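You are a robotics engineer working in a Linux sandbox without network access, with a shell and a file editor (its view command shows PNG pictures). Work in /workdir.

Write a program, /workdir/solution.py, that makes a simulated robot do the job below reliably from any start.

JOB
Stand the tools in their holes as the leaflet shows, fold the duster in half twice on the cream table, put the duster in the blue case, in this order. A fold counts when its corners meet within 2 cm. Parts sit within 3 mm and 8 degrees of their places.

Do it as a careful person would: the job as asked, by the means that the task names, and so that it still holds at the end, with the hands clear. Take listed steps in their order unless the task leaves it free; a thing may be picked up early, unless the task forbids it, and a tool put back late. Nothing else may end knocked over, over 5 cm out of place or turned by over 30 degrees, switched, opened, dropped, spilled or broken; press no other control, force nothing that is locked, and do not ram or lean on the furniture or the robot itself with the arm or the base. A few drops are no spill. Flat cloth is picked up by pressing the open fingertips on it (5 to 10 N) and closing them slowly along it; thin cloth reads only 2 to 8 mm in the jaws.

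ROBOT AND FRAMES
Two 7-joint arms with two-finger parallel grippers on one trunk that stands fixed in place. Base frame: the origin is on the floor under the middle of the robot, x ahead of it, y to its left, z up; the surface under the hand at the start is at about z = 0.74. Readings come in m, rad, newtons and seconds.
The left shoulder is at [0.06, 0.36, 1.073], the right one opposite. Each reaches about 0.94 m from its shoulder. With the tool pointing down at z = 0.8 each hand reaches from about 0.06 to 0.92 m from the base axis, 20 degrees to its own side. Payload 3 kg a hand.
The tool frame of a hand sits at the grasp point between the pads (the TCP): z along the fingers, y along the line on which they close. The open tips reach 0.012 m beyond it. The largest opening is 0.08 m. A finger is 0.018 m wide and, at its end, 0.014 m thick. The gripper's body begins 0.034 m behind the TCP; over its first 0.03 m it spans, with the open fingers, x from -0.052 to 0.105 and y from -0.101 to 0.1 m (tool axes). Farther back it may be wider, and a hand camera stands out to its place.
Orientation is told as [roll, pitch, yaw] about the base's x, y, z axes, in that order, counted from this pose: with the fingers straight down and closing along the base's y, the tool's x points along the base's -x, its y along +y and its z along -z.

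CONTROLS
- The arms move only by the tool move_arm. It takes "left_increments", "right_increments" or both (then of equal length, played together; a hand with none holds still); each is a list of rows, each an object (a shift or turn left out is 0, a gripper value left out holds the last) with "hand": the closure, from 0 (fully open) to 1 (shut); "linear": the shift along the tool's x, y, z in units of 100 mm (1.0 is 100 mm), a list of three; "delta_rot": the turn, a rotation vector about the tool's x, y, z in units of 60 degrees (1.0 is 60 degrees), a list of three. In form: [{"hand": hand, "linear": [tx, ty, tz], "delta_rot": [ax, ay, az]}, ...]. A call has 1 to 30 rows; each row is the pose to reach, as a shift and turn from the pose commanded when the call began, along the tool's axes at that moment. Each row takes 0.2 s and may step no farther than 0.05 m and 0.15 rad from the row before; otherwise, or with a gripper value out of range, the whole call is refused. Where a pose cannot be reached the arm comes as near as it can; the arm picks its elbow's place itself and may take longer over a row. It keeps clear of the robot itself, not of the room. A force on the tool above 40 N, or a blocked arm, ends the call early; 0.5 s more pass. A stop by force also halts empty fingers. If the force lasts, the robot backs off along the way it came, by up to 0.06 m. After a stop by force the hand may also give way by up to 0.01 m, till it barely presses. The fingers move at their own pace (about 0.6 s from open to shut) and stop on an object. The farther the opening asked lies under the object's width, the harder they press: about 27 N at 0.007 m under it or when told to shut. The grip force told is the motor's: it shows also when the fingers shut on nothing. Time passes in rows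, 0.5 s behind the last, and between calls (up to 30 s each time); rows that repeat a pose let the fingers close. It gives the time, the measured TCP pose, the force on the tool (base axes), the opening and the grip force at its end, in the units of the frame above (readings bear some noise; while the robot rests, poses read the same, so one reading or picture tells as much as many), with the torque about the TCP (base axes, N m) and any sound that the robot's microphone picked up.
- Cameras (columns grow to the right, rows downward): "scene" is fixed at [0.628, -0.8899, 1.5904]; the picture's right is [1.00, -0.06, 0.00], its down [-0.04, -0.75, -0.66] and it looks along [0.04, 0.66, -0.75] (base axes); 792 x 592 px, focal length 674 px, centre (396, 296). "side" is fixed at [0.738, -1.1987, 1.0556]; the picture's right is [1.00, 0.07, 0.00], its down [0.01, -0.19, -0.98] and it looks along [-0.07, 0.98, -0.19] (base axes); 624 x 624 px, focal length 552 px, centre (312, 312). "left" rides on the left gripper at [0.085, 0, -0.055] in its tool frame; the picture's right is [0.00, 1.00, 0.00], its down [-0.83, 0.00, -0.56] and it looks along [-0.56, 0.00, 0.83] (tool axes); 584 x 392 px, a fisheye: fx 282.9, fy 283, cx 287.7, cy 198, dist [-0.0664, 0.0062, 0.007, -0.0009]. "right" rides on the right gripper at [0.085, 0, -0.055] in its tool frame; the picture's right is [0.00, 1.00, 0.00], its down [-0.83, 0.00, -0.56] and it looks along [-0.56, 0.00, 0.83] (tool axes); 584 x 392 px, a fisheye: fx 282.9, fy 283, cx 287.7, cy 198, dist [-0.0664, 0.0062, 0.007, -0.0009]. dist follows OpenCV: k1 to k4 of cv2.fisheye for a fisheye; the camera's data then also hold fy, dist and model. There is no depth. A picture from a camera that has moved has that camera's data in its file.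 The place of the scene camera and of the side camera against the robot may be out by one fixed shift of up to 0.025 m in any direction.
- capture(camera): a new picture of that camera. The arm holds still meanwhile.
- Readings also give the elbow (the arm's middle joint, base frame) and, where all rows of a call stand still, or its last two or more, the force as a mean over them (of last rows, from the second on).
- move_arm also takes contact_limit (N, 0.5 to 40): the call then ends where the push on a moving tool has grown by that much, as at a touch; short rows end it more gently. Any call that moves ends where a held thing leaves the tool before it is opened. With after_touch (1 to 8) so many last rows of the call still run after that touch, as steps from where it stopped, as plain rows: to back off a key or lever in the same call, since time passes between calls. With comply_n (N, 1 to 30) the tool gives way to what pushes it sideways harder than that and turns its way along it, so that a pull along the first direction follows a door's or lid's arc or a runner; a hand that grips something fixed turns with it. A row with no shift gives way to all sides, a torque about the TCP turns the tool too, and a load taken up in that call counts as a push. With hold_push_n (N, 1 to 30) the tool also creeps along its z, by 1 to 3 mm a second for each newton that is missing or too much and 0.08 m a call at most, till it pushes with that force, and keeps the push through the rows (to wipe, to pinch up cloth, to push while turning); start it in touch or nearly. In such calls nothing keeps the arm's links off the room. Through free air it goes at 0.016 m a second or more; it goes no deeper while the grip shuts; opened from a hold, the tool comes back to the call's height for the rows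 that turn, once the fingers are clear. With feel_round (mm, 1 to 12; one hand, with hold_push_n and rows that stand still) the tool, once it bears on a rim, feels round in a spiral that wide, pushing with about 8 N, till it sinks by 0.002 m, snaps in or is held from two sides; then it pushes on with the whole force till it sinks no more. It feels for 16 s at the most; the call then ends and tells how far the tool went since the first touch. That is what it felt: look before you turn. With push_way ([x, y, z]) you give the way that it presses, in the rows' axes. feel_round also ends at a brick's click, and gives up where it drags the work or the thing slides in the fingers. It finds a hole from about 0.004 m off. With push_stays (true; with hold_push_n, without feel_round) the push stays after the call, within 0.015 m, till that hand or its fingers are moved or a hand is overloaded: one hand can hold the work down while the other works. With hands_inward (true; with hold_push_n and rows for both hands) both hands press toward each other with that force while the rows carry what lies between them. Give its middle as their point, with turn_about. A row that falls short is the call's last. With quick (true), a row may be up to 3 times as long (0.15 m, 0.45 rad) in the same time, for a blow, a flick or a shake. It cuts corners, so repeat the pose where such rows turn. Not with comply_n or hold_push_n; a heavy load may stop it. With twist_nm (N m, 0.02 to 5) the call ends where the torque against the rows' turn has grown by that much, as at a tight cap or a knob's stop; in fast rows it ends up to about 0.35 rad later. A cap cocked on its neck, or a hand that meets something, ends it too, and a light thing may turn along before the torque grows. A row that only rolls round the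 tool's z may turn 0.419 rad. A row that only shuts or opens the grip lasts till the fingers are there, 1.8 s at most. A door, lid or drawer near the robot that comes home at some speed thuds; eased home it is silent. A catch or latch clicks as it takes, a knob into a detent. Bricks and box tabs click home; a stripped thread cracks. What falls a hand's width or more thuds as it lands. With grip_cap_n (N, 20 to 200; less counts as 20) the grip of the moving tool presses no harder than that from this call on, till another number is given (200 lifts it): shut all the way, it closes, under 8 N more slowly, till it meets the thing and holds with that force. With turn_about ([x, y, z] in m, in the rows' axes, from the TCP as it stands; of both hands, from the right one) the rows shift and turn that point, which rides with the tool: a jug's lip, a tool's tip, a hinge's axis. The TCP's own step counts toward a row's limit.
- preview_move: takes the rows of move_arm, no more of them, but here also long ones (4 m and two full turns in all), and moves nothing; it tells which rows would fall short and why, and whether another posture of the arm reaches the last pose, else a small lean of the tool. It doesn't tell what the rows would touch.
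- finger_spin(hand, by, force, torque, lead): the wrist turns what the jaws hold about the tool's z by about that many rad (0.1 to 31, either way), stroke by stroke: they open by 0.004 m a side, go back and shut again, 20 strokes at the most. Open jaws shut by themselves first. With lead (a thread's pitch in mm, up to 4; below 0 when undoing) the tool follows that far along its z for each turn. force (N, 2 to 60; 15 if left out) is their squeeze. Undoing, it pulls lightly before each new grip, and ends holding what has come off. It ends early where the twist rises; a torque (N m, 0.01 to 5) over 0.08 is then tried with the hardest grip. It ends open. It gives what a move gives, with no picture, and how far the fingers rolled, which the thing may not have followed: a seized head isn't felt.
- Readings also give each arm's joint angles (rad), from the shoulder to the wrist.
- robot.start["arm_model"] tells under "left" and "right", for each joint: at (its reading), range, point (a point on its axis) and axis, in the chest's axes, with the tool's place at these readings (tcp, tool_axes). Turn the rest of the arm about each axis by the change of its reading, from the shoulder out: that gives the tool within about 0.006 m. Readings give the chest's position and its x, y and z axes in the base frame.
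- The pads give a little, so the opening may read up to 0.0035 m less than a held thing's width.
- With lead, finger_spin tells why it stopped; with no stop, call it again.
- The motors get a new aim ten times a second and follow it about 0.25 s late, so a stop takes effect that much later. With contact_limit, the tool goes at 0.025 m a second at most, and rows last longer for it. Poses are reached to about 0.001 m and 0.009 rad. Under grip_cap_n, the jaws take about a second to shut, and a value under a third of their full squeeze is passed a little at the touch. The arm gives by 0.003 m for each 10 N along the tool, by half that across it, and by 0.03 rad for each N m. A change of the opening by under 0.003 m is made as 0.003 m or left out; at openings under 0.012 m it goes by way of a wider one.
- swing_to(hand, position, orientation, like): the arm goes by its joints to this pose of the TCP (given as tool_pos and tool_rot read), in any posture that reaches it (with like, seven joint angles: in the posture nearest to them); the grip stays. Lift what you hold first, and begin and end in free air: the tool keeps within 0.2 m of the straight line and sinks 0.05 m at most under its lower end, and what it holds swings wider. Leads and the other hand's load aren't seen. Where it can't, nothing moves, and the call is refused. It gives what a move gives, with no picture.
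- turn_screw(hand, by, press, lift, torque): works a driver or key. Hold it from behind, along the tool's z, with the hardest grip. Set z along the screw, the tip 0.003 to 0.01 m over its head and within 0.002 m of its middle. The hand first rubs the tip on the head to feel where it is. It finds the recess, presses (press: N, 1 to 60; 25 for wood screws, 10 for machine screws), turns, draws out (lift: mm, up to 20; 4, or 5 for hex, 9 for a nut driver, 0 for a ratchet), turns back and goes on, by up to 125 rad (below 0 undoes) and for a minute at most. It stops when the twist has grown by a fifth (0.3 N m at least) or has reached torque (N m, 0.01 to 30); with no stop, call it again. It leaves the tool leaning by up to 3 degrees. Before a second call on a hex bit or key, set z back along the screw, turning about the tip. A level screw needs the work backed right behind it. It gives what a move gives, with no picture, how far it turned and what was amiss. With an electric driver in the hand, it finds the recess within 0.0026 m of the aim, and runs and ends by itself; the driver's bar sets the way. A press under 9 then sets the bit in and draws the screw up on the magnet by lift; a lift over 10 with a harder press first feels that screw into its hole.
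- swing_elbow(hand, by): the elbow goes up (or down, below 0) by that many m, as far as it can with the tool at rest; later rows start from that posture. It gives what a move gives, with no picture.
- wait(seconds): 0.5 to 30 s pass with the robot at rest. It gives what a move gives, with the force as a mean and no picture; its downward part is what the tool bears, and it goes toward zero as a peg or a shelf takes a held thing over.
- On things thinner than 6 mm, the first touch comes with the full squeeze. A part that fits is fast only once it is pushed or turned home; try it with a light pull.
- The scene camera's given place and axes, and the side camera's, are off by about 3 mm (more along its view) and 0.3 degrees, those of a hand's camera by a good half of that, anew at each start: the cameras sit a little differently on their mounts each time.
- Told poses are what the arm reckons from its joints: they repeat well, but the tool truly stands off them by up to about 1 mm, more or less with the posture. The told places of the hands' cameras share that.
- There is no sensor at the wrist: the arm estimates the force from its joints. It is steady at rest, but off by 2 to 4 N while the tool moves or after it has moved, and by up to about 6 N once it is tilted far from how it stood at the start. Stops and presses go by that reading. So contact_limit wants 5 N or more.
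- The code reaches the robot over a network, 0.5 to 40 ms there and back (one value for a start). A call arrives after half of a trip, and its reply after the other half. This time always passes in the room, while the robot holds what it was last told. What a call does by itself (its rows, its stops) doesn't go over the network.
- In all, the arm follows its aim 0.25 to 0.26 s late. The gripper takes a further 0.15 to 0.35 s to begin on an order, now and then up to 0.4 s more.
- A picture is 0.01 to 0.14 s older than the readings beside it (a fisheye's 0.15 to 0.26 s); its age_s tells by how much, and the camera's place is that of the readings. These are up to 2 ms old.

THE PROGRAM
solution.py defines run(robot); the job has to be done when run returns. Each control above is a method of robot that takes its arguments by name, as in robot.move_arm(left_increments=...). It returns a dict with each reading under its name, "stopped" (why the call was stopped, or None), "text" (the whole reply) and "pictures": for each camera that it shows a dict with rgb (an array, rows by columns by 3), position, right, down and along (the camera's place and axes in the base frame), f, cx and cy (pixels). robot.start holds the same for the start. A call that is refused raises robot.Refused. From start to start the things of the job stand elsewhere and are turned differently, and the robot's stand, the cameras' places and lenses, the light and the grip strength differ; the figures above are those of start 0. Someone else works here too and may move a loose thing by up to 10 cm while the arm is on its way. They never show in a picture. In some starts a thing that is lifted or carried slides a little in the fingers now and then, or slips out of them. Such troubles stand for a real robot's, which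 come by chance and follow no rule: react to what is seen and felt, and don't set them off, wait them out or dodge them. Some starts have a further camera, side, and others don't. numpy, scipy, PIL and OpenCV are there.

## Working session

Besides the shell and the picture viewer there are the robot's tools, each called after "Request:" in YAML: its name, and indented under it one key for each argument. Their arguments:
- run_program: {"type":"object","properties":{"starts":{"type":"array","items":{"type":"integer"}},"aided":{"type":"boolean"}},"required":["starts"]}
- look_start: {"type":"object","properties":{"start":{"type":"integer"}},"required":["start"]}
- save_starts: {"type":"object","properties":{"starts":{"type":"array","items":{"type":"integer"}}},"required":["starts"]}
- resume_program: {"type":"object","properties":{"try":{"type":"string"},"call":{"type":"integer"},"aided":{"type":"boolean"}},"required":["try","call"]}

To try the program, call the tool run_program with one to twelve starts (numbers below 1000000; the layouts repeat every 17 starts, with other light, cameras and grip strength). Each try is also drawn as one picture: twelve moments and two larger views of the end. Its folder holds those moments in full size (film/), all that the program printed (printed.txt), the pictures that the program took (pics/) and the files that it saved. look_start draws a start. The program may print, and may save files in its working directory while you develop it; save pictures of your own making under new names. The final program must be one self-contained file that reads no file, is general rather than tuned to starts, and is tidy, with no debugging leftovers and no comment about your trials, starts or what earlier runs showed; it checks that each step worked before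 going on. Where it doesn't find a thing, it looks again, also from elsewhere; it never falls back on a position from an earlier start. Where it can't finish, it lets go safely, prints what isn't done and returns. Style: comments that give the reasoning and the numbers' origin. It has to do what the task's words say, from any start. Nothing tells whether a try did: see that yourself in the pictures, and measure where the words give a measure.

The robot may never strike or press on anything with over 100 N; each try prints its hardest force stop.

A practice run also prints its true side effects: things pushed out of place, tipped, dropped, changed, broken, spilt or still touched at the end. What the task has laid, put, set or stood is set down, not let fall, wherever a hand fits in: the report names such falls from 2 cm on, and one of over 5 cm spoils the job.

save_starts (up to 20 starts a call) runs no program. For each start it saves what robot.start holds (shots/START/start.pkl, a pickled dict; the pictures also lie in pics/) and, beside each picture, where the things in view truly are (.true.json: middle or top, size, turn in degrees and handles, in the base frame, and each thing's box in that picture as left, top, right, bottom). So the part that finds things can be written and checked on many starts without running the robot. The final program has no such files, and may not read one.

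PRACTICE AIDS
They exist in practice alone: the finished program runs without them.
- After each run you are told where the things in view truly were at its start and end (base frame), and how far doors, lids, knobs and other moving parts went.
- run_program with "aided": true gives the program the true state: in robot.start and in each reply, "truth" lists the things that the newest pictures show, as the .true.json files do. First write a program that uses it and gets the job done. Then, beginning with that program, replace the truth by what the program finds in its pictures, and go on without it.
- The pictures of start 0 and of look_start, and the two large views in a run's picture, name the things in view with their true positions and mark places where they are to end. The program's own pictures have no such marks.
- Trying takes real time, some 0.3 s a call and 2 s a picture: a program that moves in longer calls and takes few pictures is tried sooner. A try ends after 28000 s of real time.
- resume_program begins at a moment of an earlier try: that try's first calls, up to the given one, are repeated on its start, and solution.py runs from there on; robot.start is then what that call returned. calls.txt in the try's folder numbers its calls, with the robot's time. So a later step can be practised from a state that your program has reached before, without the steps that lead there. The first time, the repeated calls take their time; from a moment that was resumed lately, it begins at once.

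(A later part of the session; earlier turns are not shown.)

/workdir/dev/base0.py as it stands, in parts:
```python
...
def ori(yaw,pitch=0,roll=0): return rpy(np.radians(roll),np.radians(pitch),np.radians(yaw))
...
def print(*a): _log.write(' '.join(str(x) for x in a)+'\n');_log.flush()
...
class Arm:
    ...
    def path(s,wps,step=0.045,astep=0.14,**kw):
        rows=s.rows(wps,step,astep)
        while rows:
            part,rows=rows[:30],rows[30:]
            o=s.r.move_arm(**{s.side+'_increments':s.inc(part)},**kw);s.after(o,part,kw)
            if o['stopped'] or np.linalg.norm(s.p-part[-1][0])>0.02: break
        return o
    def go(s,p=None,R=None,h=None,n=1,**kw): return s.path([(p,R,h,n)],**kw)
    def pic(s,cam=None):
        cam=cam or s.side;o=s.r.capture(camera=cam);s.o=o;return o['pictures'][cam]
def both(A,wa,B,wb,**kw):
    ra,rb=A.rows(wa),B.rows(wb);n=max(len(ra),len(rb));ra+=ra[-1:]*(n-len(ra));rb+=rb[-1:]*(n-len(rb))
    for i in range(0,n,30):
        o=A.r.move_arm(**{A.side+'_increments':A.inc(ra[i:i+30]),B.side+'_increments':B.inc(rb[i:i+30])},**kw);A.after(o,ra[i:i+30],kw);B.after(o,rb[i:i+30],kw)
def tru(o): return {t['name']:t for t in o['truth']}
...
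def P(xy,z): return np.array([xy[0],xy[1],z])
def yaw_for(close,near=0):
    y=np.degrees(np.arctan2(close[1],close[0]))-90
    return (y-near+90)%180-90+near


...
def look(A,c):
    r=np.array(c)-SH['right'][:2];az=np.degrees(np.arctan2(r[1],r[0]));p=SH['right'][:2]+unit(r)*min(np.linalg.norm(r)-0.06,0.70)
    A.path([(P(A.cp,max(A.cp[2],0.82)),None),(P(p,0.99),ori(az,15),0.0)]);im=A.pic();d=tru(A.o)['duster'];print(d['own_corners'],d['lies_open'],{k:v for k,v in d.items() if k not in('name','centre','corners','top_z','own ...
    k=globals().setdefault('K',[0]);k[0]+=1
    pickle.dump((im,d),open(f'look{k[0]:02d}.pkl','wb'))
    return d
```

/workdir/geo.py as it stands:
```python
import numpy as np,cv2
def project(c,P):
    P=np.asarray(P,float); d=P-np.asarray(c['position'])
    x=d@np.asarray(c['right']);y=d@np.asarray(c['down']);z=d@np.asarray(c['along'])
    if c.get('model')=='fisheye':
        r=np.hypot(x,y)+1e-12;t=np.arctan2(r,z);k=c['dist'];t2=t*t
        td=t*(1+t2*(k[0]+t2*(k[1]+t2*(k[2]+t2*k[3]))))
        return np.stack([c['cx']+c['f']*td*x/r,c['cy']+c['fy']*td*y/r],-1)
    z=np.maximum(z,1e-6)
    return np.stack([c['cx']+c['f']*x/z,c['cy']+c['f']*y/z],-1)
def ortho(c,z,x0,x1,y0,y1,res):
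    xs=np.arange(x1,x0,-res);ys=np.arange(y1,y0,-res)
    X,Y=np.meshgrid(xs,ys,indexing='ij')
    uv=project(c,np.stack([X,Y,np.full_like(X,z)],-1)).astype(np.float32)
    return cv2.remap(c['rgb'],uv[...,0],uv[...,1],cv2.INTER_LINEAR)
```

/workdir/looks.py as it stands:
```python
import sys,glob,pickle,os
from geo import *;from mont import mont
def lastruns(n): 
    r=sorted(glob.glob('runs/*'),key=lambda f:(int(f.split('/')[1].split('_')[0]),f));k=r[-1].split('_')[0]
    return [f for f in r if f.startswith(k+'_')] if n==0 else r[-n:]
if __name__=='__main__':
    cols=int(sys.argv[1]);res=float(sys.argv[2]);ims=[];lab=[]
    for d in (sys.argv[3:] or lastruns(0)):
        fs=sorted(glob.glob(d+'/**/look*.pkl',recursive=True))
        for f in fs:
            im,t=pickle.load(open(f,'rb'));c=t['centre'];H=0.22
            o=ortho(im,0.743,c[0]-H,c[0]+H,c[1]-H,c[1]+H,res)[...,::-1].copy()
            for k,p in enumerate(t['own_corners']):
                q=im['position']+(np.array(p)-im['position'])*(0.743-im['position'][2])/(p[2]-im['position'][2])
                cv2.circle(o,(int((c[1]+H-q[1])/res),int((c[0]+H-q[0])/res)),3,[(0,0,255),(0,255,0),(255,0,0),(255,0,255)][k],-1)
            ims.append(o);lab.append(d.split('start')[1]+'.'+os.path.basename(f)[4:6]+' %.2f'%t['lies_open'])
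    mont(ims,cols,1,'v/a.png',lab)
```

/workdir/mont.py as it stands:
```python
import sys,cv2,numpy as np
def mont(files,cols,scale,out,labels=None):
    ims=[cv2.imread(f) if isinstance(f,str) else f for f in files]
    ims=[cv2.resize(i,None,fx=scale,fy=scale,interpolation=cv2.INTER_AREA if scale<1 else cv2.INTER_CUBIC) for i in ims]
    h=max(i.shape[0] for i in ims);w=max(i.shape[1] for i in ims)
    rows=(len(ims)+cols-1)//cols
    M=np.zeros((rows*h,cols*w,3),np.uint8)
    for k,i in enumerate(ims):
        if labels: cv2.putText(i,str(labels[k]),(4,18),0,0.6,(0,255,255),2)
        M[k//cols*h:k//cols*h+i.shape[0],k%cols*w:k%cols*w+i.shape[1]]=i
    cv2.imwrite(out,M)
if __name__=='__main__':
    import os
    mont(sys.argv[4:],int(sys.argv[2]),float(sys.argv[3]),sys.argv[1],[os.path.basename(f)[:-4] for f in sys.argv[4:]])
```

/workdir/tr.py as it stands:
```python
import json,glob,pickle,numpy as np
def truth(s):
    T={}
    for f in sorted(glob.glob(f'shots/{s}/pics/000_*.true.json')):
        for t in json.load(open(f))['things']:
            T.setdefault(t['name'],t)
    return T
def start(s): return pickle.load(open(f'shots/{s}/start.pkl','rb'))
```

View /workdir/v/a.png

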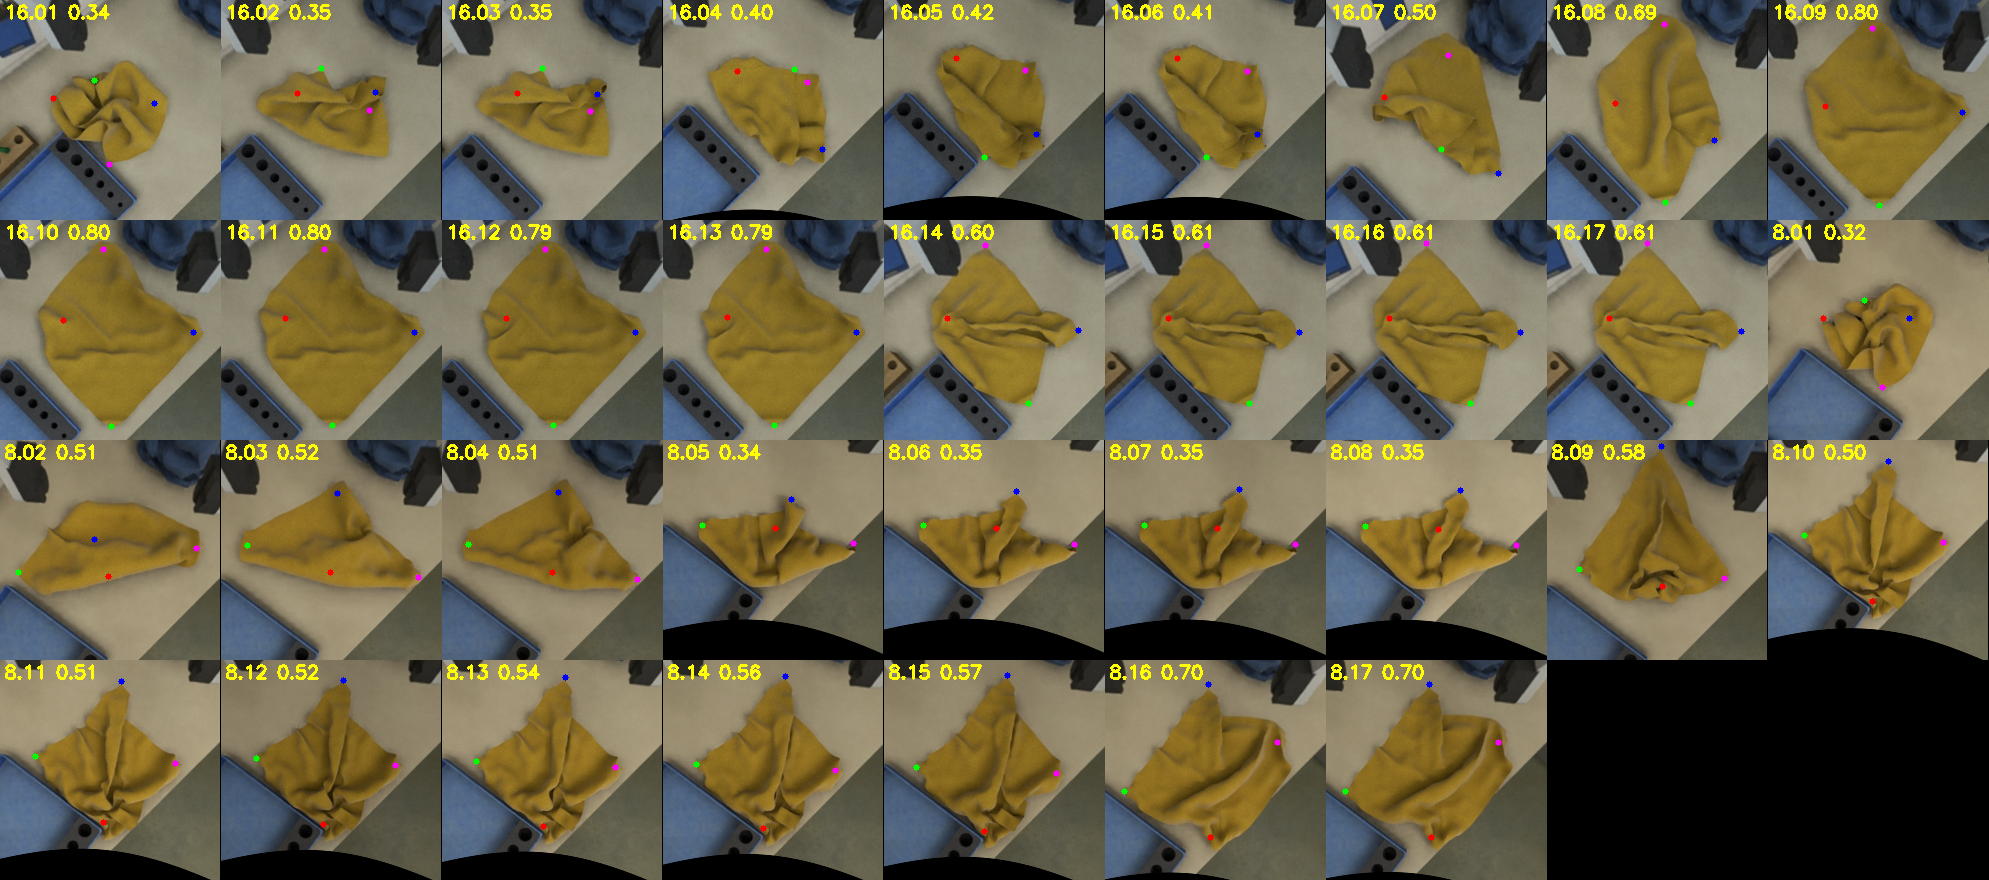

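```bash
cd /workdir; grep capture runs/008_start16/calls.txt | tr '\n' ';'
cat > dev/e1.py <<'E'
def trial(A,xy,close,op,push,dstep,mode,pics=False):
    h=1-op/0.08
    R=ori(yaw_for(close))
    A.path([(P(A.cp,0.785),None),(P(xy,0.785),R,h),(P(xy,0.765),None,h,2)])
    A.go(P(xy,0.745),contact_limit=6);z=A.p[2];w0=A.w
    n=int(np.ceil((op-0.013)/dstep));rows=[(None,None,1-x/0.08) for x in np.linspace(op,0.013,n+1)[1:]]
    if mode=='two':
        A.path([(None,None,h,2)]+rows+[(None,None,1-0.013/0.08,2)],hold_push_n=push);z1=A.p[2];F=A.F
        if pics:A.pic()
        A.path([(None,None,1,2)],hold_push_n=push)
    elif mode=='stiff':
        A.path([(None,None,h,4)],hold_push_n=push);z1=A.p[2];F=A.F
        A.path([(A.cp-[0,0,0.0003*push],None,h)]+rows+[(None,None,1-0.013/0.08,2),(None,None,1,2)])
    elif mode=='up':
        A.path([(None,None,h,2)]+rows+[(None,None,1-0.013/0.08,2)],hold_push_n=push);z1=A.p[2];F=A.F
        if pics:A.pic()
        A.path([(A.cp+[0,0,0.001],None,None),(None,None,1,2)])
    elif mode=='cap':
        A.path([(None,None,h,4)],hold_push_n=push);z1=A.p[2];F=A.F
        A.path([(None,None,1,6)],hold_push_n=push,grip_cap_n=25)
    w=A.w
    if pics:A.pic()
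    A.go(P(xy,0.772));w2=A.w
    print(mode,xy,close,'op',op,'push',push,'d',dstep,'| z',z,z1,'F',F[2],'w0',w0,'w',w,w2)
    A.path([(P(xy,0.7555),None),(None,None,1-0.02/0.08),(None,None,h)],grip_cap_n=200)
def run(robot):
    A=Arm(robot,'right');c=np.array([0.696,-0.428])
    A.go(P([0.66,-0.42],0.8),ori(0))
    pts=[[0.675,-0.351],[0.58,-0.40],[0.74,-0.42],[0.62,-0.47],[0.60,-0.36],[0.68,-0.46]]
    k=0
    for mode,op,push,d in[('two',0.03,7,0.0032),('two',0.03,12,0.0032),('two',0.05,7,0.0032),('two',0.03,4,0.0032),('stiff',0.03,8,0.0032),('cap',0.03,7,0.0032)]:
        for j in range(4):
            k+=1
            trial(A,list(np.round(np.array(pts[k%6])+np.random.uniform(-.01,.01,2),3)),[[0,1],[1,0],[1,1],[1,-1]][j],op,push,d,mode,pics=k<=8)
    look(A,c)
E
cat dev/base0.py dev/e1.py > solution.py
```

```text
3 3.6 s capture;12 28.9 s capture;20 47.6 s capture;27 65.9 s capture;34 79.3 s capture;41 94.4 s capture;48 114.1 s capture;55 134.3 s capture;62 152.7 s capture;69 165.5 s capture;76 178.9 s capture;83 192.3 s capture;90 205.4 s capture;97 225.6 s capture;104 238.8 s capture;111 257.9 s capture;118 271.2 s capture;
```

Request:
resume_program:
  try: "008_start16"
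  call: 69
  aided: true

```text
start 16: the program ran to its end; ended at 480 s after 163 calls; force stops 11, the hardest at 40 N; side effects: none; picture: runs/009_start16/film.png
truly, at the start (base frame, m): blue case middle [0.452, -0.213, 0.753], turned -136.0 degrees; oiler middle [0.617, -0.06, 0.778], turned 157.0 degrees; drill chuck middle [0.554, -0.005, 0.766], turned -126.0 degrees; brass arbor middle [0.557, 0.134, 0.767], turned 111.0 degrees; chip brush middle [0.47, -0.021, 0.787], turned -46.0 degrees; marking crayon middle [0.562, -0.117, 0.781], turned -46.0 degrees; tommy bar middle [0.518, -0.071, 0.778], turned -46.0 degrees; duster middle [0.647, -0.306, 0.756], its own corners [[0.671, -0.192, 0.741], [0.708, -0.275, 0.741], [0.66, -0.394, 0.741], [0.539, -0.304, 0.741]], 34% lying open; cream table top [0.887, -0.435, 0.74], turned -45.0 degrees; blue case inside top [0.436, -0.197, 0.744], turned -136.0 degrees; tool block middle [0.527, -0.08, 0.749], turned -46.0 degrees
truly, at the end (base frame, m): blue case middle [0.452, -0.213, 0.753], turned -136.0 degrees; oiler middle [0.617, -0.06, 0.778], turned 157.0 degrees; drill chuck middle [0.554, -0.005, 0.766], turned -126.0 degrees; brass arbor middle [0.557, 0.134, 0.767], turned 111.0 degrees; chip brush middle [0.47, -0.021, 0.787], turned -46.0 degrees; marking crayon middle [0.562, -0.117, 0.781], turned -46.0 degrees; tommy bar middle [0.518, -0.071, 0.778], turned -46.0 degrees; duster middle [0.651, -0.438, 0.749], its own corners [[0.625, -0.33, 0.741], [0.677, -0.54, 0.749], [0.745, -0.446, 0.751], [0.693, -0.384, 0.741]], 32% lying open; cream table top [0.887, -0.435, 0.74], turned -45.0 degrees; blue case inside top [0.436, -0.197, 0.744], turned -136.0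 degrees; blue work t-shirt middle [0.903, -0.534, 0.782], its own corners (two of the hem, then the upper outer ends) [[0.838, -0.605, 0.743], [0.893, -0.513, 0.742], [0.929, -0.679, 0.753], [0.808, -0.54, 0.741]], the middle of its top edge [0.997, -0.479, 0.744], 12% lying open; leaflet middle [0.891, -0.176, 0.873], turned -53.0 degrees; tool block middle [0.527, -0.08, 0.749], turned -46.0 degrees
```

```bash
cd /workdir; d=$(ls -d runs/* | tail -1); sed 's/np.float64//g' $d/log.txt | cut -c1-170; python3 - <<E
import glob,cv2
from mont import mont
fs=sorted(glob.glob('$d/pics/*right.png'))[-17:-1]
mont([cv2.imread(f)[220:392,188:388] for f in fs],8,1.1,'v/a.png')
E
```

```text
two [(0.574), (-0.391)] [0, 1] op 0.03 push 7 d 0.0032 | z 0.754 0.7538 F 7.1 w0 0.0301 w 0.0 0.0
[176.8] right n=3 p=[ 0.5729 -0.3914  0.7539] err=[-1.1 -0.4 -1.6] aerr=0.36 w=0.0075 F=[-1.4 -0.4 -1. ] stop=stopped in row 2 (right hand): the force on the tool passed 
[183.3] right n=10 p=[ 0.745  -0.4303  0.7541] err=[0.1 0.1 0. ] aerr=0.11 w=0.0229 F=[ 0.2 -0.4 -0.3] stop=stopped in row 4 (right hand): the held thing left the tool; t
two [(0.745), (-0.43)] [1, 0] op 0.03 push 7 d 0.0032 | z 0.7541 0.7541 F -0.3 w0 0.0299 w 0.0018 0.0018
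[186.8] right n=3 p=[ 0.7445 -0.4295  0.7546] err=[-0.5  0.5 -0.9] aerr=0.17 w=0.0024 F=[-0.2 -1.9 -1.4] stop=stopped in row 2 (right hand): the force on the tool passed 
two [(0.61), (-0.477)] [1, 1] op 0.03 push 7 d 0.0032 | z 0.7541 0.754 F 5.3 w0 0.0224 w 0.0 0.0
[196.6] right n=3 p=[ 0.6078 -0.4768  0.754 ] err=[-2.2  0.2 -1.5] aerr=0.39 w=0.0031 F=[-1.7  0.2  1.1] stop=stopped in row 2 (right hand): the force on the tool passed 
two [(0.597), (-0.361)] [1, -1] op 0.03 push 7 d 0.0032 | z 0.7542 0.7537 F 6.8 w0 0.0301 w 0.0018 0.0018
[211.9] right n=3 p=[ 0.5958 -0.361   0.754 ] err=[-1.2  0.  -1.5] aerr=0.16 w=0.0117 F=[-0.5 -0.6  2.5] stop=stopped in row 2 (right hand): the force on the tool passed 
two [(0.678), (-0.461)] [0, 1] op 0.03 push 12 d 0.0032 | z 0.7551 0.7546 F 11.4 w0 0.0295 w 0.0037 0.0022
[226.2] right n=3 p=[ 0.6766 -0.462   0.7551] err=[-1.4 -1.  -0.4] aerr=0.59 w=0.0031 F=[-1.9  1.3  0.4] stop=stopped in row 2 (right hand): the force on the tool passed 
[226.9] right n=15 p=[ 0.6767 -0.462   0.7758] err=[   5.7 -111.    10.8] aerr=90.11 w=0.0029 F=[ 0.6 -1.6 -1.6] stop=stopped in row 1 (right hand): the held thing left t
two [(0.671), (-0.351)] [1, 0] op 0.03 push 12 d 0.0032 | z 0.7569 0.7553 F 12.6 w0 0.0026 w 0.0035 0.0022
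[242.1] right n=3 p=[ 0.6694 -0.3503  0.756 ] err=[-1.6  0.7  0.5] aerr=0.70 w=0.0029 F=[-2.2 -0.5  2.7] stop=stopped in row 2 (right hand): the force on the tool passed 
two [(0.575), (-0.401)] [1, 1] op 0.03 push 12 d 0.0032 | z 0.7551 0.7542 F 13.1 w0 0.0301 w 0.0022 0.002
[255.6] right n=3 p=[ 0.5744 -0.3991  0.7545] err=[-0.6  1.9 -1. ] aerr=0.29 w=0.02 F=[ 0.1 -1.6  0.7] stop=stopped in row 2 (right hand): the force on the tool passed it
[262.9] right n=10 p=[ 0.7432 -0.4256  0.7581] err=[ 1.1  0.2 -1. ] aerr=1.01 w=0.0114 F=[-1.6 -0.8 -0.2] stop=stopped in row 9 (right hand): the held thing left the tool
[265.9] right n=1 p=[ 0.7388 -0.4254  0.7638] err=[-2.2 -0.4 -8.2] aerr=0.21 w=0.0026 F=[ 0.8 -1.1 -3. ] stop=None
two [(0.741), (-0.425)] [1, -1] op 0.03 push 12 d 0.0032 | z 0.7591 0.7581 F -0.2 w0 0.0297 w 0.0026 0.0026
two [(0.615), (-0.476)] [0, 1] op 0.05 push 7 d 0.0032 | z 0.7551 0.7542 F 6.7 w0 0.0502 w 0.0042 0.0029
two [(0.594), (-0.36)] [1, 0] op 0.05 push 7 d 0.0032 | z 0.7549 0.7546 F 7.0 w0 0.0504 w 0.0033 0.0022
[303.2] right n=3 p=[ 0.5929 -0.3597  0.7552] err=[-1.1  0.3 -0.3] aerr=0.40 w=0.02 F=[-0.4 -1.9 -1. ] stop=stopped in row 2 (right hand): the force on the tool passed it
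[310.6] right n=16 p=[ 0.6801 -0.463   0.7556] err=[ 1.3  0.9 -1. ] aerr=0.06 w=0.0123 F=[-1.  -0.9  1.3] stop=stopped in row 15 (right hand): the held thing left the too
two [(0.679), (-0.463)] [1, 1] op 0.05 push 7 d 0.0032 | z 0.7566 0.7556 F 1.3 w0 0.0497 w 0.0044 0.0033
two [(0.681), (-0.344)] [1, -1] op 0.05 push 7 d 0.0032 | z 0.7562 0.7543 F 7.8 w0 0.0502 w 0.0 0.0
[326.5] right n=3 p=[ 0.6786 -0.3427  0.7541] err=[-2.4  1.3 -1.4] aerr=0.59 w=0.0002 F=[-1.2 -1.2 -0.1] stop=stopped in row 2 (right hand): the force on the tool passed 
two [(0.59), (-0.404)] [0, 1] op 0.03 push 4 d 0.0032 | z 0.7578 0.756 F 5.0 w0 0.0299 w 0.0011 0.0007
two [(0.732), (-0.423)] [1, 0] op 0.03 push 4 d 0.0032 | z 0.7649 0.7602 F 4.3 w0 0.0304 w 0.0009 0.0007
two [(0.615), (-0.468)] [1, 1] op 0.03 push 4 d 0.0032 | z 0.7555 0.7552 F 4.5 w0 0.0301 w 0.0022 0.0022
two [(0.603), (-0.351)] [1, -1] op 0.03 push 4 d 0.0032 | z 0.7621 0.7551 F 3.7 w0 0.0299 w 0.0011 0.0009
[392.4] right n=11 p=[ 0.6832 -0.4664  0.7569] err=[1.1 3.2 3.5] aerr=0.21 w=0.011 F=[-1.1  0.5  2.8] stop=stopped in row 8 (right hand): the held thing left the tool; th
stiff [(0.682), (-0.469)] [0, 1] op 0.03 push 8 d 0.0032 | z 0.7565 0.7558 F 7.7 w0 0.0297 w 0.011 0.0112
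stiff [(0.677), (-0.358)] [1, 0] op 0.03 push 8 d 0.0032 | z 0.7546 0.7539 F 8.4 w0 0.0301 w 0.0 0.0
[405.8] right n=3 p=[ 0.6762 -0.3574  0.7542] err=[-0.8  0.6 -1.3] aerr=0.29 w=0.0002 F=[-1.1  0.3  0.9] stop=stopped in row 2 (right hand): the force on the tool passed 
[415.3] right n=11 p=[ 0.5881 -0.4091  0.7562] err=[-1.3 -2.5  3.2] aerr=0.32 w=0.0117 F=[-2.7 -0.9  2.2] stop=stopped in row 8 (right hand): the held thing left the tool
stiff [(0.588), (-0.407)] [1, 1] op 0.03 push 8 d 0.0032 | z 0.756 0.7554 F 8.3 w0 0.0299 w 0.0117 0.0114
stiff [(0.748), (-0.415)] [1, -1] op 0.03 push 8 d 0.0032 | z 0.7615 0.7549 F 7.9 w0 0.0205 w 0.0064 0.002
cap [(0.627), (-0.465)] [0, 1] op 0.03 push 7 d 0.0032 | z 0.7569 0.7561 F 7.6 w0 0.0297 w 0.002 0.0018
cap [(0.591), (-0.367)] [1, 0] op 0.03 push 7 d 0.0032 | z 0.7555 0.7548 F 8.2 w0 0.0304 w 0.0022 0.0022
cap [(0.687), (-0.454)] [1, 1] op 0.03 push 7 d 0.0032 | z 0.7575 0.7566 F 6.3 w0 0.0299 w 0.0018 0.0018
[475.6] right n=6 p=[ 0.6699 -0.3441  0.7526] err=[-0.6  1.3  0.2] aerr=0.20 w=0.0055 F=[ 0.7 -1.4 -2.1] stop=stopped in row 1 (right hand): the force on the tool passed 
cap [(0.671), (-0.346)] [1, -1] op 0.03 push 7 d 0.0032 | z 0.7525 0.7524 F 6.2 w0 0.0301 w 0.0055 0.0066
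[[0.625, -0.33, 0.741], [0.677, -0.54, 0.749], [0.745, -0.446, 0.751], [0.693, -0.384, 0.741]] 0.32 {}
```

View /workdir/v/a.png

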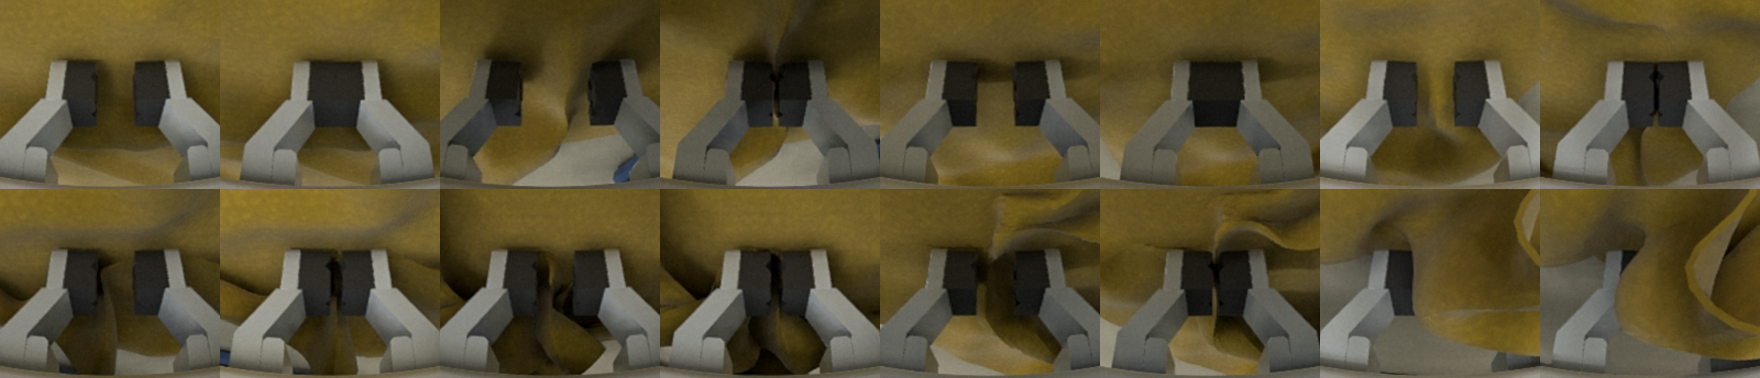

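```bash
cd /workdir
cat > ik.py <<'E'
import numpy as np,pickle
from scipy.spatial.transform import Rotation as Rot
AM=pickle.load(open('/workdir/shots/0/start.pkl','rb'))['arm_model']
CH=np.array([0,0,1.0729])
def fk(side,q):
    m=AM[side];R=np.eye(3);t=np.zeros(3);pts=[];ax=[]
    for i in range(7):
        p=np.array(m['point'][i]);a=np.array(m['axis'][i]);pts.append(R@p+t+CH);ax.append(R@a)
        Q=Rot.from_rotvec(a*(q[i]-m['at'][i])).as_matrix();t=t+R@(p-Q@p);R=R@Q
    return R@np.array(m['tcp'])+t+CH,R@np.array(m['tool_axes']).T,np.array(pts),np.array(ax)
def ik(side,p,R,q,it=30):
    q=np.array(q,float);rg=np.array(AM[side]['range']);mid=rg.mean(1);hw=(rg[:,1]-rg[:,0])/2
    for _ in range(it):
        p0,R0,pts,ax=fk(side,q);e=np.r_[p-p0,0.3*Rot.from_matrix(R@R0.T).as_rotvec()]
        J=np.vstack([np.cross(ax,p0-pts).T,0.3*ax.T]);Jp=J.T@np.linalg.inv(J@J.T+1e-4*np.eye(6))
        g=-0.05*((q-mid)/hw)**7
        q=np.clip(q+np.clip(Jp@e+(np.eye(7)-Jp@J)@g,-.2,.2),rg[:,0],rg[:,1])
    p0,R0,pts,ax=fk(side,q)
    return q,np.linalg.norm(p-p0),np.degrees(np.linalg.norm(Rot.from_matrix(R@R0.T).as_rotvec())),pts
def follow(side,wps,q=None):
    q=np.array(AM[side]['at'] if q is None else q)
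    for p1,R1 in wps:
        p,R,_,_=fk(side,q);rv=Rot.from_matrix(R.T@R1).as_rotvec();p1=np.array(p1)
        for s in np.linspace(0,1,16)[1:]: q,e,a,pts=ik(side,p+(p1-p)*s,R@Rot.from_rotvec(rv*s).as_matrix(),q,6 if s<1 else 30)
        print(side,np.round(p1,2),'err %.3f %.1f'%(e,a),np.round(q,2),'elbow',np.round(pts[3],2),'wrist',np.round(pts[5],2))
    return q
def aim(az,down,spin=0):
    return Rot.from_euler('ZYZ',[az,down-90,spin],degrees=True).as_matrix()@np.diag([-1.,1,-1])
E
python3 -c "
from ik import *
print(np.round(aim(0,90),2),np.round(aim(0,0),2))
for az in(-45,-70,-90,-110):
  for dn in (0,20):
    print(az,dn,end=' ');follow('left',[([0.55,-0.1,1.0],aim(az,dn))])
for az in(45,70,90,110):
  for dn in (0,20):
    print(az,dn,end=' ');follow('right',[([0.55,-0.1,1.0],aim(az,dn))])
"
```

```text
[[-1.  0.  0.]
 [ 0.  1.  0.]
 [ 0.  0. -1.]] [[-0.  0.  1.]
 [ 0.  1.  0.]
 [-1.  0. -0.]]
-45 0 left [ 0.55 -0.1   1.  ] err 0.175 44.7 [ 1.75  1.2  -1.17  2.36  0.12 -0.58  1.02] elbow [0.08 0.04 1.16] wrist [0.4  0.14 0.96]
-45 20 left [ 0.55 -0.1   1.  ] err 0.063 16.0 [ 1.07  0.51 -0.39  2.27 -0.17 -0.58  0.27] elbow [0.19 0.18 1.31] wrist [0.4  0.08 0.99]
-70 0 left [ 0.55 -0.1   1.  ] err 0.000 0.0 [-0.49  1.47  1.25  2.18 -0.66 -0.57 -0.94] elbow [0.38 0.44 1.08] wrist [0.41 0.07 0.95]
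-70 20 left [ 0.55 -0.1   1.  ] err 0.000 0.0 [-0.45  1.03  1.23  2.25 -0.19 -0.43 -0.93] elbow [0.35 0.41 1.21] wrist [0.41 0.08 1.02]
-90 0 left [ 0.55 -0.1   1.  ] err 0.000 0.0 [-0.65  1.64  1.5   2.15  0.22  0.07 -1.9 ] elbow [0.36 0.48 1.04] wrist [0.47 0.11 1.03]
-90 20 left [ 0.55 -0.1   1.  ] err 0.000 0.0 [-0.55  1.07  1.4   2.12  0.62  0.12 -1.87] elbow [0.34 0.44 1.21] wrist [0.47 0.09 1.1 ]
-110 0 left [ 0.55 -0.1   1.  ] err 0.000 0.0 [-0.49  1.11  1.22  1.87  0.84  0.81 -2.2 ] elbow [0.36 0.43 1.19] wrist [0.55 0.12 1.05]
-110 20 left [ 0.55 -0.1   1.  ] err 0.000 0.0 [-0.35  0.77  1.06  1.89  0.83  0.78 -2.05] elbow [0.32 0.38 1.27] wrist [0.54 0.1  1.11]
45 0 right [ 0.55 -0.1   1.  ] err 0.069 17.7 [ 2.12 -1.73 -1.77  2.68 -0.21 -0.58 -1.64] elbow [ 0.29 -0.58  1.01] wrist [ 0.33 -0.19  1.01]
45 20 right [ 0.55 -0.1   1.  ] err 0.050 12.8 [ 2.22 -0.95 -1.76  2.67  0.04 -0.58 -1.03] elbow [ 0.29 -0.52  1.24] wrist [ 0.34 -0.2   1.03]
70 0 right [ 0.55 -0.1   1.  ] err 0.000 0.0 [ 1.26  0.31 -1.07  2.49  2.18  1.51 -2.58] elbow [ 0.17 -0.26  1.36] wrist [ 0.44 -0.28  1.07]
70 20 right [ 0.55 -0.1   1.  ] err 0.000 0.0 [ 0.95  0.05 -0.65  2.44  1.89  0.93 -2.45] elbow [ 0.15 -0.32  1.39] wrist [ 0.44 -0.24  1.13]
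90 0 right [ 0.55 -0.1   1.  ] err 0.000 0.0 [ 0.74  0.35 -0.65  2.29  1.79  1.68 -2.55] elbow [ 0.22 -0.28  1.35] wrist [ 0.5  -0.31  1.07]
90 20 right [ 0.55 -0.1   1.  ] err 0.000 0.0 [ 0.67  0.17 -0.48  2.29  1.53  1.25 -2.4 ] elbow [ 0.18 -0.31  1.37] wrist [ 0.49 -0.27  1.13]
110 0 right [ 0.55 -0.1   1.  ] err 0.000 0.0 [ 0.48  0.49 -0.44  2.02  1.49  1.88 -2.51] elbow [ 0.27 -0.29  1.32] wrist [ 0.57 -0.31  1.07]
110 20 right [ 0.55 -0.1   1.  ] err 0.000 0.0 [ 0.49  0.32 -0.36  2.07  1.26  1.53 -2.41] elbow [ 0.23 -0.3   1.35] wrist [ 0.55 -0.28  1.13]
```

```bash
cd /workdir; cat >> dev/base0.py <<'E'
def aim(az,down,spin=0): return Rot.from_euler('ZYZ',[az,down-90,spin],degrees=True).as_matrix()@R0
def snap(A,cam=None,tag=''):
    im=A.pic(cam);d=tru(A.o).get('duster');k=globals().setdefault('KS',[0]);k[0]+=1
    pickle.dump((im,d),open(f'snap{k[0]:02d}{tag}.pkl','wb'));print('snap',k[0],tag,d and d['own_corners']);return d
E
cat > snaps.py <<'E'
import sys,glob,pickle,os
from geo import *;from mont import mont
from looks import lastruns
cols=int(sys.argv[1]);sc=float(sys.argv[2]);crop=eval(sys.argv[3]);ims=[];lab=[]
for d in (sys.argv[4:] or lastruns(0)):
    for f in (sorted(glob.glob(d+'/snap*.pkl')) if os.path.isdir(d) else [d]):
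        im,t=pickle.load(open(f,'rb'));o=im['rgb'][...,::-1].copy()
        if t:
            for k,p in enumerate(project(im,t['own_corners'])): cv2.circle(o,(int(p[0]),int(p[1])),4,[(0,0,255),(0,255,0),(255,0,0),(255,0,255)][k],1)
        if o.shape[0]!=392: o=cv2.resize(o,(int(392*o.shape[1]/o.shape[0]),392))
        elif crop: o=o[crop[1]:crop[3],crop[0]:crop[2]]
        if im['down'][2]>0.3: o=o[::-1,::-1]
        ims.append(o.copy());lab.append(f.split('start')[1].split('/')[0]+'.'+os.path.basename(f)[4:-4])
mont(ims,cols,sc,'v/a.png',lab)
E
cat > dev/e1.py <<'E'
def run(robot):
    T=tru(robot.start)
    A=Arm(robot,'right');L=Arm(robot,'left')
    m=np.array(T['duster']['centre'][:2])
    H=np.array([0.55,-0.14])
    both(A,[(P(m,0.86),ori(0),0.2)],L,[(P(H+[0.03,0.25],1.05),aim(-100,0),0)])
    A.path([(P(m,0.79),None),(P(m,0.762),None,None,3),(None,None,1,2)]);print(A.w)
    A.path([(P(m,1.15),None),(P(H,1.33),aim(60,60))]);robot.wait(seconds=2)
    d=snap(L);C=np.array(d['own_corners']);i=np.argmin(C[:,2]);g=C[i]+[0,0,0.017]
    z=aim(-100,0)[:,2]
    L.path([(g-0.1*z,None),(g+0.003*z,None,None,4)]);snap(L);L.go(h=1,n=2);print('L',L.w)
    A.go(h=0,n=2);A.go(P(H+[0,-0.2],1.33))
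    Rv=aim(100,15,0)
    both(A,[(P(H+[0.03,-0.26],1.05),Rv)],L,[(P(H,1.30),aim(-100,45))]);robot.wait(seconds=2)
    snap(A)
    for az in(-100,-50,0):
        L.go(P(H,1.28),aim(az,90));robot.wait(seconds=1.5);snap(A)
    for sp in(0,90,170):
        L.go(P(H,1.30),aim(-100,30,sp));robot.wait(seconds=1.5);snap(A)
    L.go(P(H,1.30),aim(-100,45,0));robot.wait(seconds=1.5);snap(A)
E
cat dev/base0.py dev/e1.py > solution.py
```

```text
(no output)
```

Request:
run_program:
  starts: [5,16,9]
  aided: true

```text
start 5: the program ran to its end; ended at 62 s after 34 calls; force stops 0; side effects: wiper is still touched; picture: runs/010_start5/film.png
truly, at the start (base frame, m): blue case middle [0.493, -0.043, 0.753], turned -39.0 degrees; oiler middle [0.631, 0.256, 0.778], turned -125.0 degrees; drill chuck middle [0.619, 0.073, 0.772], turned -45.0 degrees; brass arbor middle [0.7, 0.069, 0.767], turned -169.0 degrees; chip brush middle [0.547, 0.144, 0.787], turned -45.0 degrees; marking crayon middle [0.641, 0.05, 0.781], turned -45.0 degrees; tommy bar middle [0.596, 0.095, 0.778], turned -45.0 degrees; duster middle [0.705, -0.142, 0.759], its own corners [[0.704, -0.045, 0.741], [0.761, -0.122, 0.741], [0.708, -0.202, 0.741], [0.665, -0.069, 0.754]], 22% lying open; cream table top [0.958, -0.293, 0.74], turned -45.0 degrees; blue case inside top [0.479, -0.061, 0.744], turned -39.0 degrees; tool block middle [0.605, 0.086, 0.749], turned -45.0 degrees
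truly, at the end (base frame, m): blue case middle [0.493, -0.043, 0.753], turned -39.0 degrees; oiler middle [0.631, 0.256, 0.778], turned -125.0 degrees; drill chuck middle [0.619, 0.073, 0.772], turned -45.0 degrees; brass arbor middle [0.7, 0.069, 0.767], turned -169.0 degrees; chip brush middle [0.547, 0.144, 0.787], turned -45.0 degrees; marking crayon middle [0.641, 0.05, 0.781], turned -45.0 degrees; tommy bar middle [0.596, 0.095, 0.778], turned -45.0 degrees; duster middle [0.56, -0.159, 1.124], its own corners [[0.552, -0.127, 1.291], [0.534, -0.087, 1.073], [0.556, -0.152, 0.933], [0.584, -0.228, 1.056]], 11% lying open; blue case inside top [0.479, -0.061, 0.744], turned -39.0 degrees

start 16: the program ran to its end; ended at 65 s after 34 calls; force stops 0; side effects: wiper is still touched; picture: runs/010_start16/film.png
truly, at the start (base frame, m): blue case middle [0.452, -0.213, 0.753], turned -136.0 degrees; oiler middle [0.617, -0.06, 0.778], turned 157.0 degrees; drill chuck middle [0.554, -0.005, 0.766], turned -126.0 degrees; brass arbor middle [0.557, 0.134, 0.767], turned 111.0 degrees; chip brush middle [0.47, -0.021, 0.787], turned -46.0 degrees; marking crayon middle [0.562, -0.117, 0.781], turned -46.0 degrees; tommy bar middle [0.518, -0.071, 0.778], turned -46.0 degrees; duster middle [0.647, -0.306, 0.756], its own corners [[0.671, -0.192, 0.741], [0.708, -0.275, 0.741], [0.66, -0.394, 0.741], [0.539, -0.304, 0.741]], 34% lying open; cream table top [0.887, -0.435, 0.74], turned -45.0 degrees; blue case inside top [0.436, -0.197, 0.744], turned -136.0 degrees; tool block middle [0.527, -0.08, 0.749], turned -46.0 degrees
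truly, at the end (base frame, m): blue case middle [0.452, -0.213, 0.753], turned -136.0 degrees; oiler middle [0.617, -0.06, 0.778], turned 157.0 degrees; drill chuck middle [0.554, -0.005, 0.766], turned -126.0 degrees; brass arbor middle [0.557, 0.134, 0.767], turned 111.0 degrees; chip brush middle [0.47, -0.021, 0.787], turned -46.0 degrees; marking crayon middle [0.562, -0.117, 0.781], turned -46.0 degrees; tommy bar middle [0.518, -0.071, 0.778], turned -46.0 degrees; duster middle [0.565, -0.161, 1.131], its own corners [[0.549, -0.143, 1.287], [0.6, -0.111, 1.081], [0.602, -0.148, 0.939], [0.499, -0.154, 1.063]], 11% lying open; cream table top [0.887, -0.435, 0.74], turned -45.0 degrees; blue case inside top [0.436, -0.197, 0.744], turned -136.0 degrees; blue work t-shirt middle [0.898, -0.534, 0.784], its own corners (two of the hem, then the upper outer ends) [[0.838, -0.605, 0.743], [0.893, -0.514, 0.742], [0.928, -0.678, 0.752], [0.808, -0.54, 0.741]], the middle of its top edge [0.997, -0.479, 0.745], 12% lying open; leaflet middle [0.891, -0.176, 0.873], turned -53.0 degrees; tool block middle [0.527, -0.08, 0.749], turned -46.0 degrees

start 9: the program ran to its end; ended at 58 s after 34 calls; force stops 0; side effects: wiper is still touched; picture: runs/010_start9/film.png
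truly, at the start (base frame, m): blue case middle [0.485, -0.133, 0.753], turned -35.0 degrees; oiler middle [0.594, 0.093, 0.778], turned 102.0 degrees; drill chuck middle [0.708, -0.003, 0.766], turned 119.0 degrees; brass arbor middle [0.641, 0.067, 0.767], turned 103.0 degrees; chip brush middle [0.546, 0.063, 0.787], turned -43.0 degrees; marking crayon middle [0.642, -0.029, 0.781], turned -43.0 degrees; tommy bar middle [0.596, 0.015, 0.778], turned -43.0 degrees; duster middle [0.707, -0.29, 0.761], its own corners [[0.717, -0.188, 0.741], [0.762, -0.271, 0.741], [0.718, -0.361, 0.789], [0.643, -0.241, 0.75]], 22% lying open; cream table top [0.958, -0.364, 0.74], turned -45.0 degrees; blue case inside top [0.472, -0.152, 0.744], turned -35.0 degrees; tool block middle [0.605, 0.006, 0.749], turned -43.0 degrees
truly, at the end (base frame, m): blue case middle [0.485, -0.133, 0.753], turned -35.0 degrees; oiler middle [0.594, 0.093, 0.778], turned 102.0 degrees; drill chuck middle [0.708, -0.003, 0.766], turned 119.0 degrees; brass arbor middle [0.641, 0.067, 0.767], turned 103.0 degrees; chip brush middle [0.546, 0.063, 0.787], turned -43.0 degrees; marking crayon middle [0.642, -0.029, 0.781], turned -43.0 degrees; tommy bar middle [0.596, 0.015, 0.778], turned -43.0 degrees; duster middle [0.564, -0.161, 1.128], its own corners [[0.553, -0.125, 1.293], [0.548, -0.094, 1.074], [0.524, -0.123, 0.938], [0.533, -0.2, 1.06]], 12% lying open; cream table top [0.958, -0.364, 0.74], turned -45.0 degrees; blue case inside top [0.472, -0.152, 0.744], turned -35.0 degrees
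```

```bash
cd /workdir; cut -c1-150 runs/010*/log.txt; python3 snaps.py 10 0.72 '(150,0,430,392)'
```

```text
[3.3] right n=16 p=[ 0.6467 -0.3062  0.8604] err=[-0.3 -0.2  0.4] aerr=0.00 w=0.064 F=[-0.3 -1.2 -0.6] stop=stopped in row 14 (left hand): the arm was
[3.3] left n=16 p=[0.5555 0.0914 1.0447] err=[-24.5 -18.6  -5.3] aerr=30.71 w=0.0801 F=[-1.2 -2.7 -1. ] stop=stopped in row 14 (left hand): the arm wa
0.0059
snap 1  [[0.524, -0.18, 1.138], [0.518, -0.069, 1.225], [0.641, -0.105, 1.206], [0.556, -0.183, 1.213]]
snap 2  [[0.542, -0.185, 1.138], [0.518, -0.094, 1.218], [0.628, -0.098, 1.2], [0.561, -0.185, 1.214]]
L 0.002
snap 3  [[0.55, -0.142, 1.286], [0.548, -0.083, 1.104], [0.586, -0.144, 0.952], [0.594, -0.203, 1.068]]
[34.2] left n=6 p=[ 0.5507 -0.1383  1.2806] err=[0.7 1.7 0.6] aerr=8.42 w=0.002 F=[ 1.6  0.5 -1.1] stop=None
snap 4  [[0.551, -0.133, 1.269], [0.53, -0.105, 1.058], [0.571, -0.136, 0.913], [0.516, -0.213, 1.035]]
[37.4] left n=7 p=[ 0.5483 -0.1371  1.2801] err=[-1.7  2.9  0.1] aerr=39.63 w=0.002 F=[ 0.7 -0.4 -0.2] stop=None
snap 5  [[0.549, -0.131, 1.268], [0.524, -0.105, 1.057], [0.569, -0.128, 0.912], [0.529, -0.216, 1.032]]
[41.3] left n=12 p=[ 0.5481 -0.1371  1.2783] err=[-1.9  2.9 -1.7] aerr=59.56 w=0.002 F=[ 0.3 -0.7 -1.9] stop=None
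snap 6  [[0.545, -0.132, 1.267], [0.512, -0.117, 1.053], [0.565, -0.117, 0.909], [0.544, -0.207, 1.028]]
snap 7  [[0.549, -0.146, 1.288], [0.565, -0.118, 1.077], [0.562, -0.124, 0.954], [0.508, -0.211, 1.08]]
snap 8  [[0.541, -0.149, 1.293], [0.505, -0.111, 1.055], [0.52, -0.11, 0.914], [0.543, -0.169, 1.033]]
snap 9  [[0.546, -0.153, 1.299], [0.562, -0.186, 1.047], [0.524, -0.135, 0.9], [0.601, -0.14, 1.015]]
snap 10  [[0.549, -0.143, 1.287], [0.6, -0.111, 1.081], [0.602, -0.148, 0.939], [0.499, -0.154, 1.063]]
0.0084
snap 1  [[0.544, -0.123, 1.145], [0.563, -0.079, 1.296], [0.619, -0.141, 1.239], [0.506, -0.109, 1.267]]
snap 2  [[0.545, -0.124, 1.145], [0.563, -0.079, 1.296], [0.619, -0.141, 1.24], [0.506, -0.109, 1.267]]
L 0.002
snap 3  [[0.553, -0.126, 1.29], [0.548, -0.079, 1.074], [0.556, -0.153, 0.934], [0.571, -0.221, 1.057]]
[31.7] left n=6 p=[ 0.5494 -0.1393  1.2824] err=[-0.6  0.7  2.4] aerr=8.88 w=0.002 F=[-0.5 -1.1 -0.2] stop=None
snap 4  [[0.552, -0.123, 1.283], [0.525, -0.093, 1.052], [0.554, -0.166, 0.905], [0.549, -0.236, 1.025]]
[34.9] left n=7 p=[ 0.5483 -0.138   1.281 ] err=[-1.7  2.   1. ] aerr=36.46 w=0.002 F=[-0.8 -1.7 -0.3] stop=None
snap 5  [[0.547, -0.121, 1.283], [0.504, -0.107, 1.051], [0.557, -0.159, 0.902], [0.583, -0.223, 1.022]]
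[38.3] left n=11 p=[ 0.5471 -0.1374  1.2794] err=[-2.9  2.6 -0.6] aerr=58.83 w=0.002 F=[-0.1 -0.7  0.9] stop=None
snap 6  [[0.538, -0.123, 1.281], [0.495, -0.129, 1.046], [0.562, -0.154, 0.9], [0.607, -0.209, 1.019]]
snap 7  [[0.552, -0.13, 1.288], [0.551, -0.107, 1.069], [0.558, -0.145, 0.939], [0.583, -0.237, 1.067]]
snap 8  [[0.535, -0.135, 1.301], [0.532, -0.091, 1.043], [0.563, -0.141, 0.916], [0.596, -0.221, 1.045]]
snap 9  [[0.547, -0.145, 1.315], [0.501, -0.185, 1.04], [0.572, -0.13, 0.898], [0.615, -0.164, 1.036]]
snap 10  [[0.552, -0.127, 1.291], [0.534, -0.087, 1.073], [0.556, -0.152, 0.933], [0.584, -0.228, 1.056]]
0.0075
snap 1  [[0.506, -0.133, 1.174], [0.557, -0.056, 1.26], [0.571, -0.156, 1.293], [0.49, -0.117, 1.307]]
snap 2  [[0.508, -0.133, 1.173], [0.557, -0.055, 1.261], [0.57, -0.155, 1.293], [0.49, -0.116, 1.307]]
L 0.0019
snap 3  [[0.552, -0.125, 1.294], [0.605, -0.109, 1.071], [0.607, -0.098, 0.95], [0.591, -0.236, 1.072]]
[28.2] left n=6 p=[ 0.5491 -0.1389  1.2823] err=[-0.9  1.1  2.3] aerr=8.43 w=0.0019 F=[-0.8  1.  -0.7] stop=None
snap 4  [[0.551, -0.123, 1.286], [0.567, -0.094, 1.044], [0.57, -0.112, 0.91], [0.582, -0.245, 1.037]]
[31.4] left n=7 p=[ 0.5469 -0.1379  1.2798] err=[-3.1  2.1 -0.2] aerr=36.17 w=0.0019 F=[-0.6  2.  -1.5] stop=None
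snap 5  [[0.546, -0.122, 1.285], [0.549, -0.093, 1.041], [0.561, -0.101, 0.908], [0.607, -0.228, 1.033]]
[34.8] left n=11 p=[ 0.5476 -0.1371  1.2793] err=[-2.4  2.9 -0.7] aerr=62.76 w=0.0019 F=[-0.5  0.4 -0.5] stop=None
snap 6  [[0.541, -0.123, 1.285], [0.537, -0.093, 1.039], [0.552, -0.098, 0.906], [0.635, -0.203, 1.031]]
snap 7  [[0.552, -0.128, 1.291], [0.59, -0.135, 1.074], [0.593, -0.137, 0.948], [0.558, -0.264, 1.083]]
snap 8  [[0.534, -0.133, 1.304], [0.523, -0.107, 1.044], [0.531, -0.11, 0.92], [0.528, -0.15, 1.045]]
snap 9  [[0.546, -0.143, 1.318], [0.509, -0.174, 1.039], [0.52, -0.106, 0.901], [0.514, -0.162, 1.028]]
snap 10  [[0.553, -0.125, 1.293], [0.548, -0.094, 1.074], [0.524, -0.123, 0.938], [0.533, -0.2, 1.06]]
```

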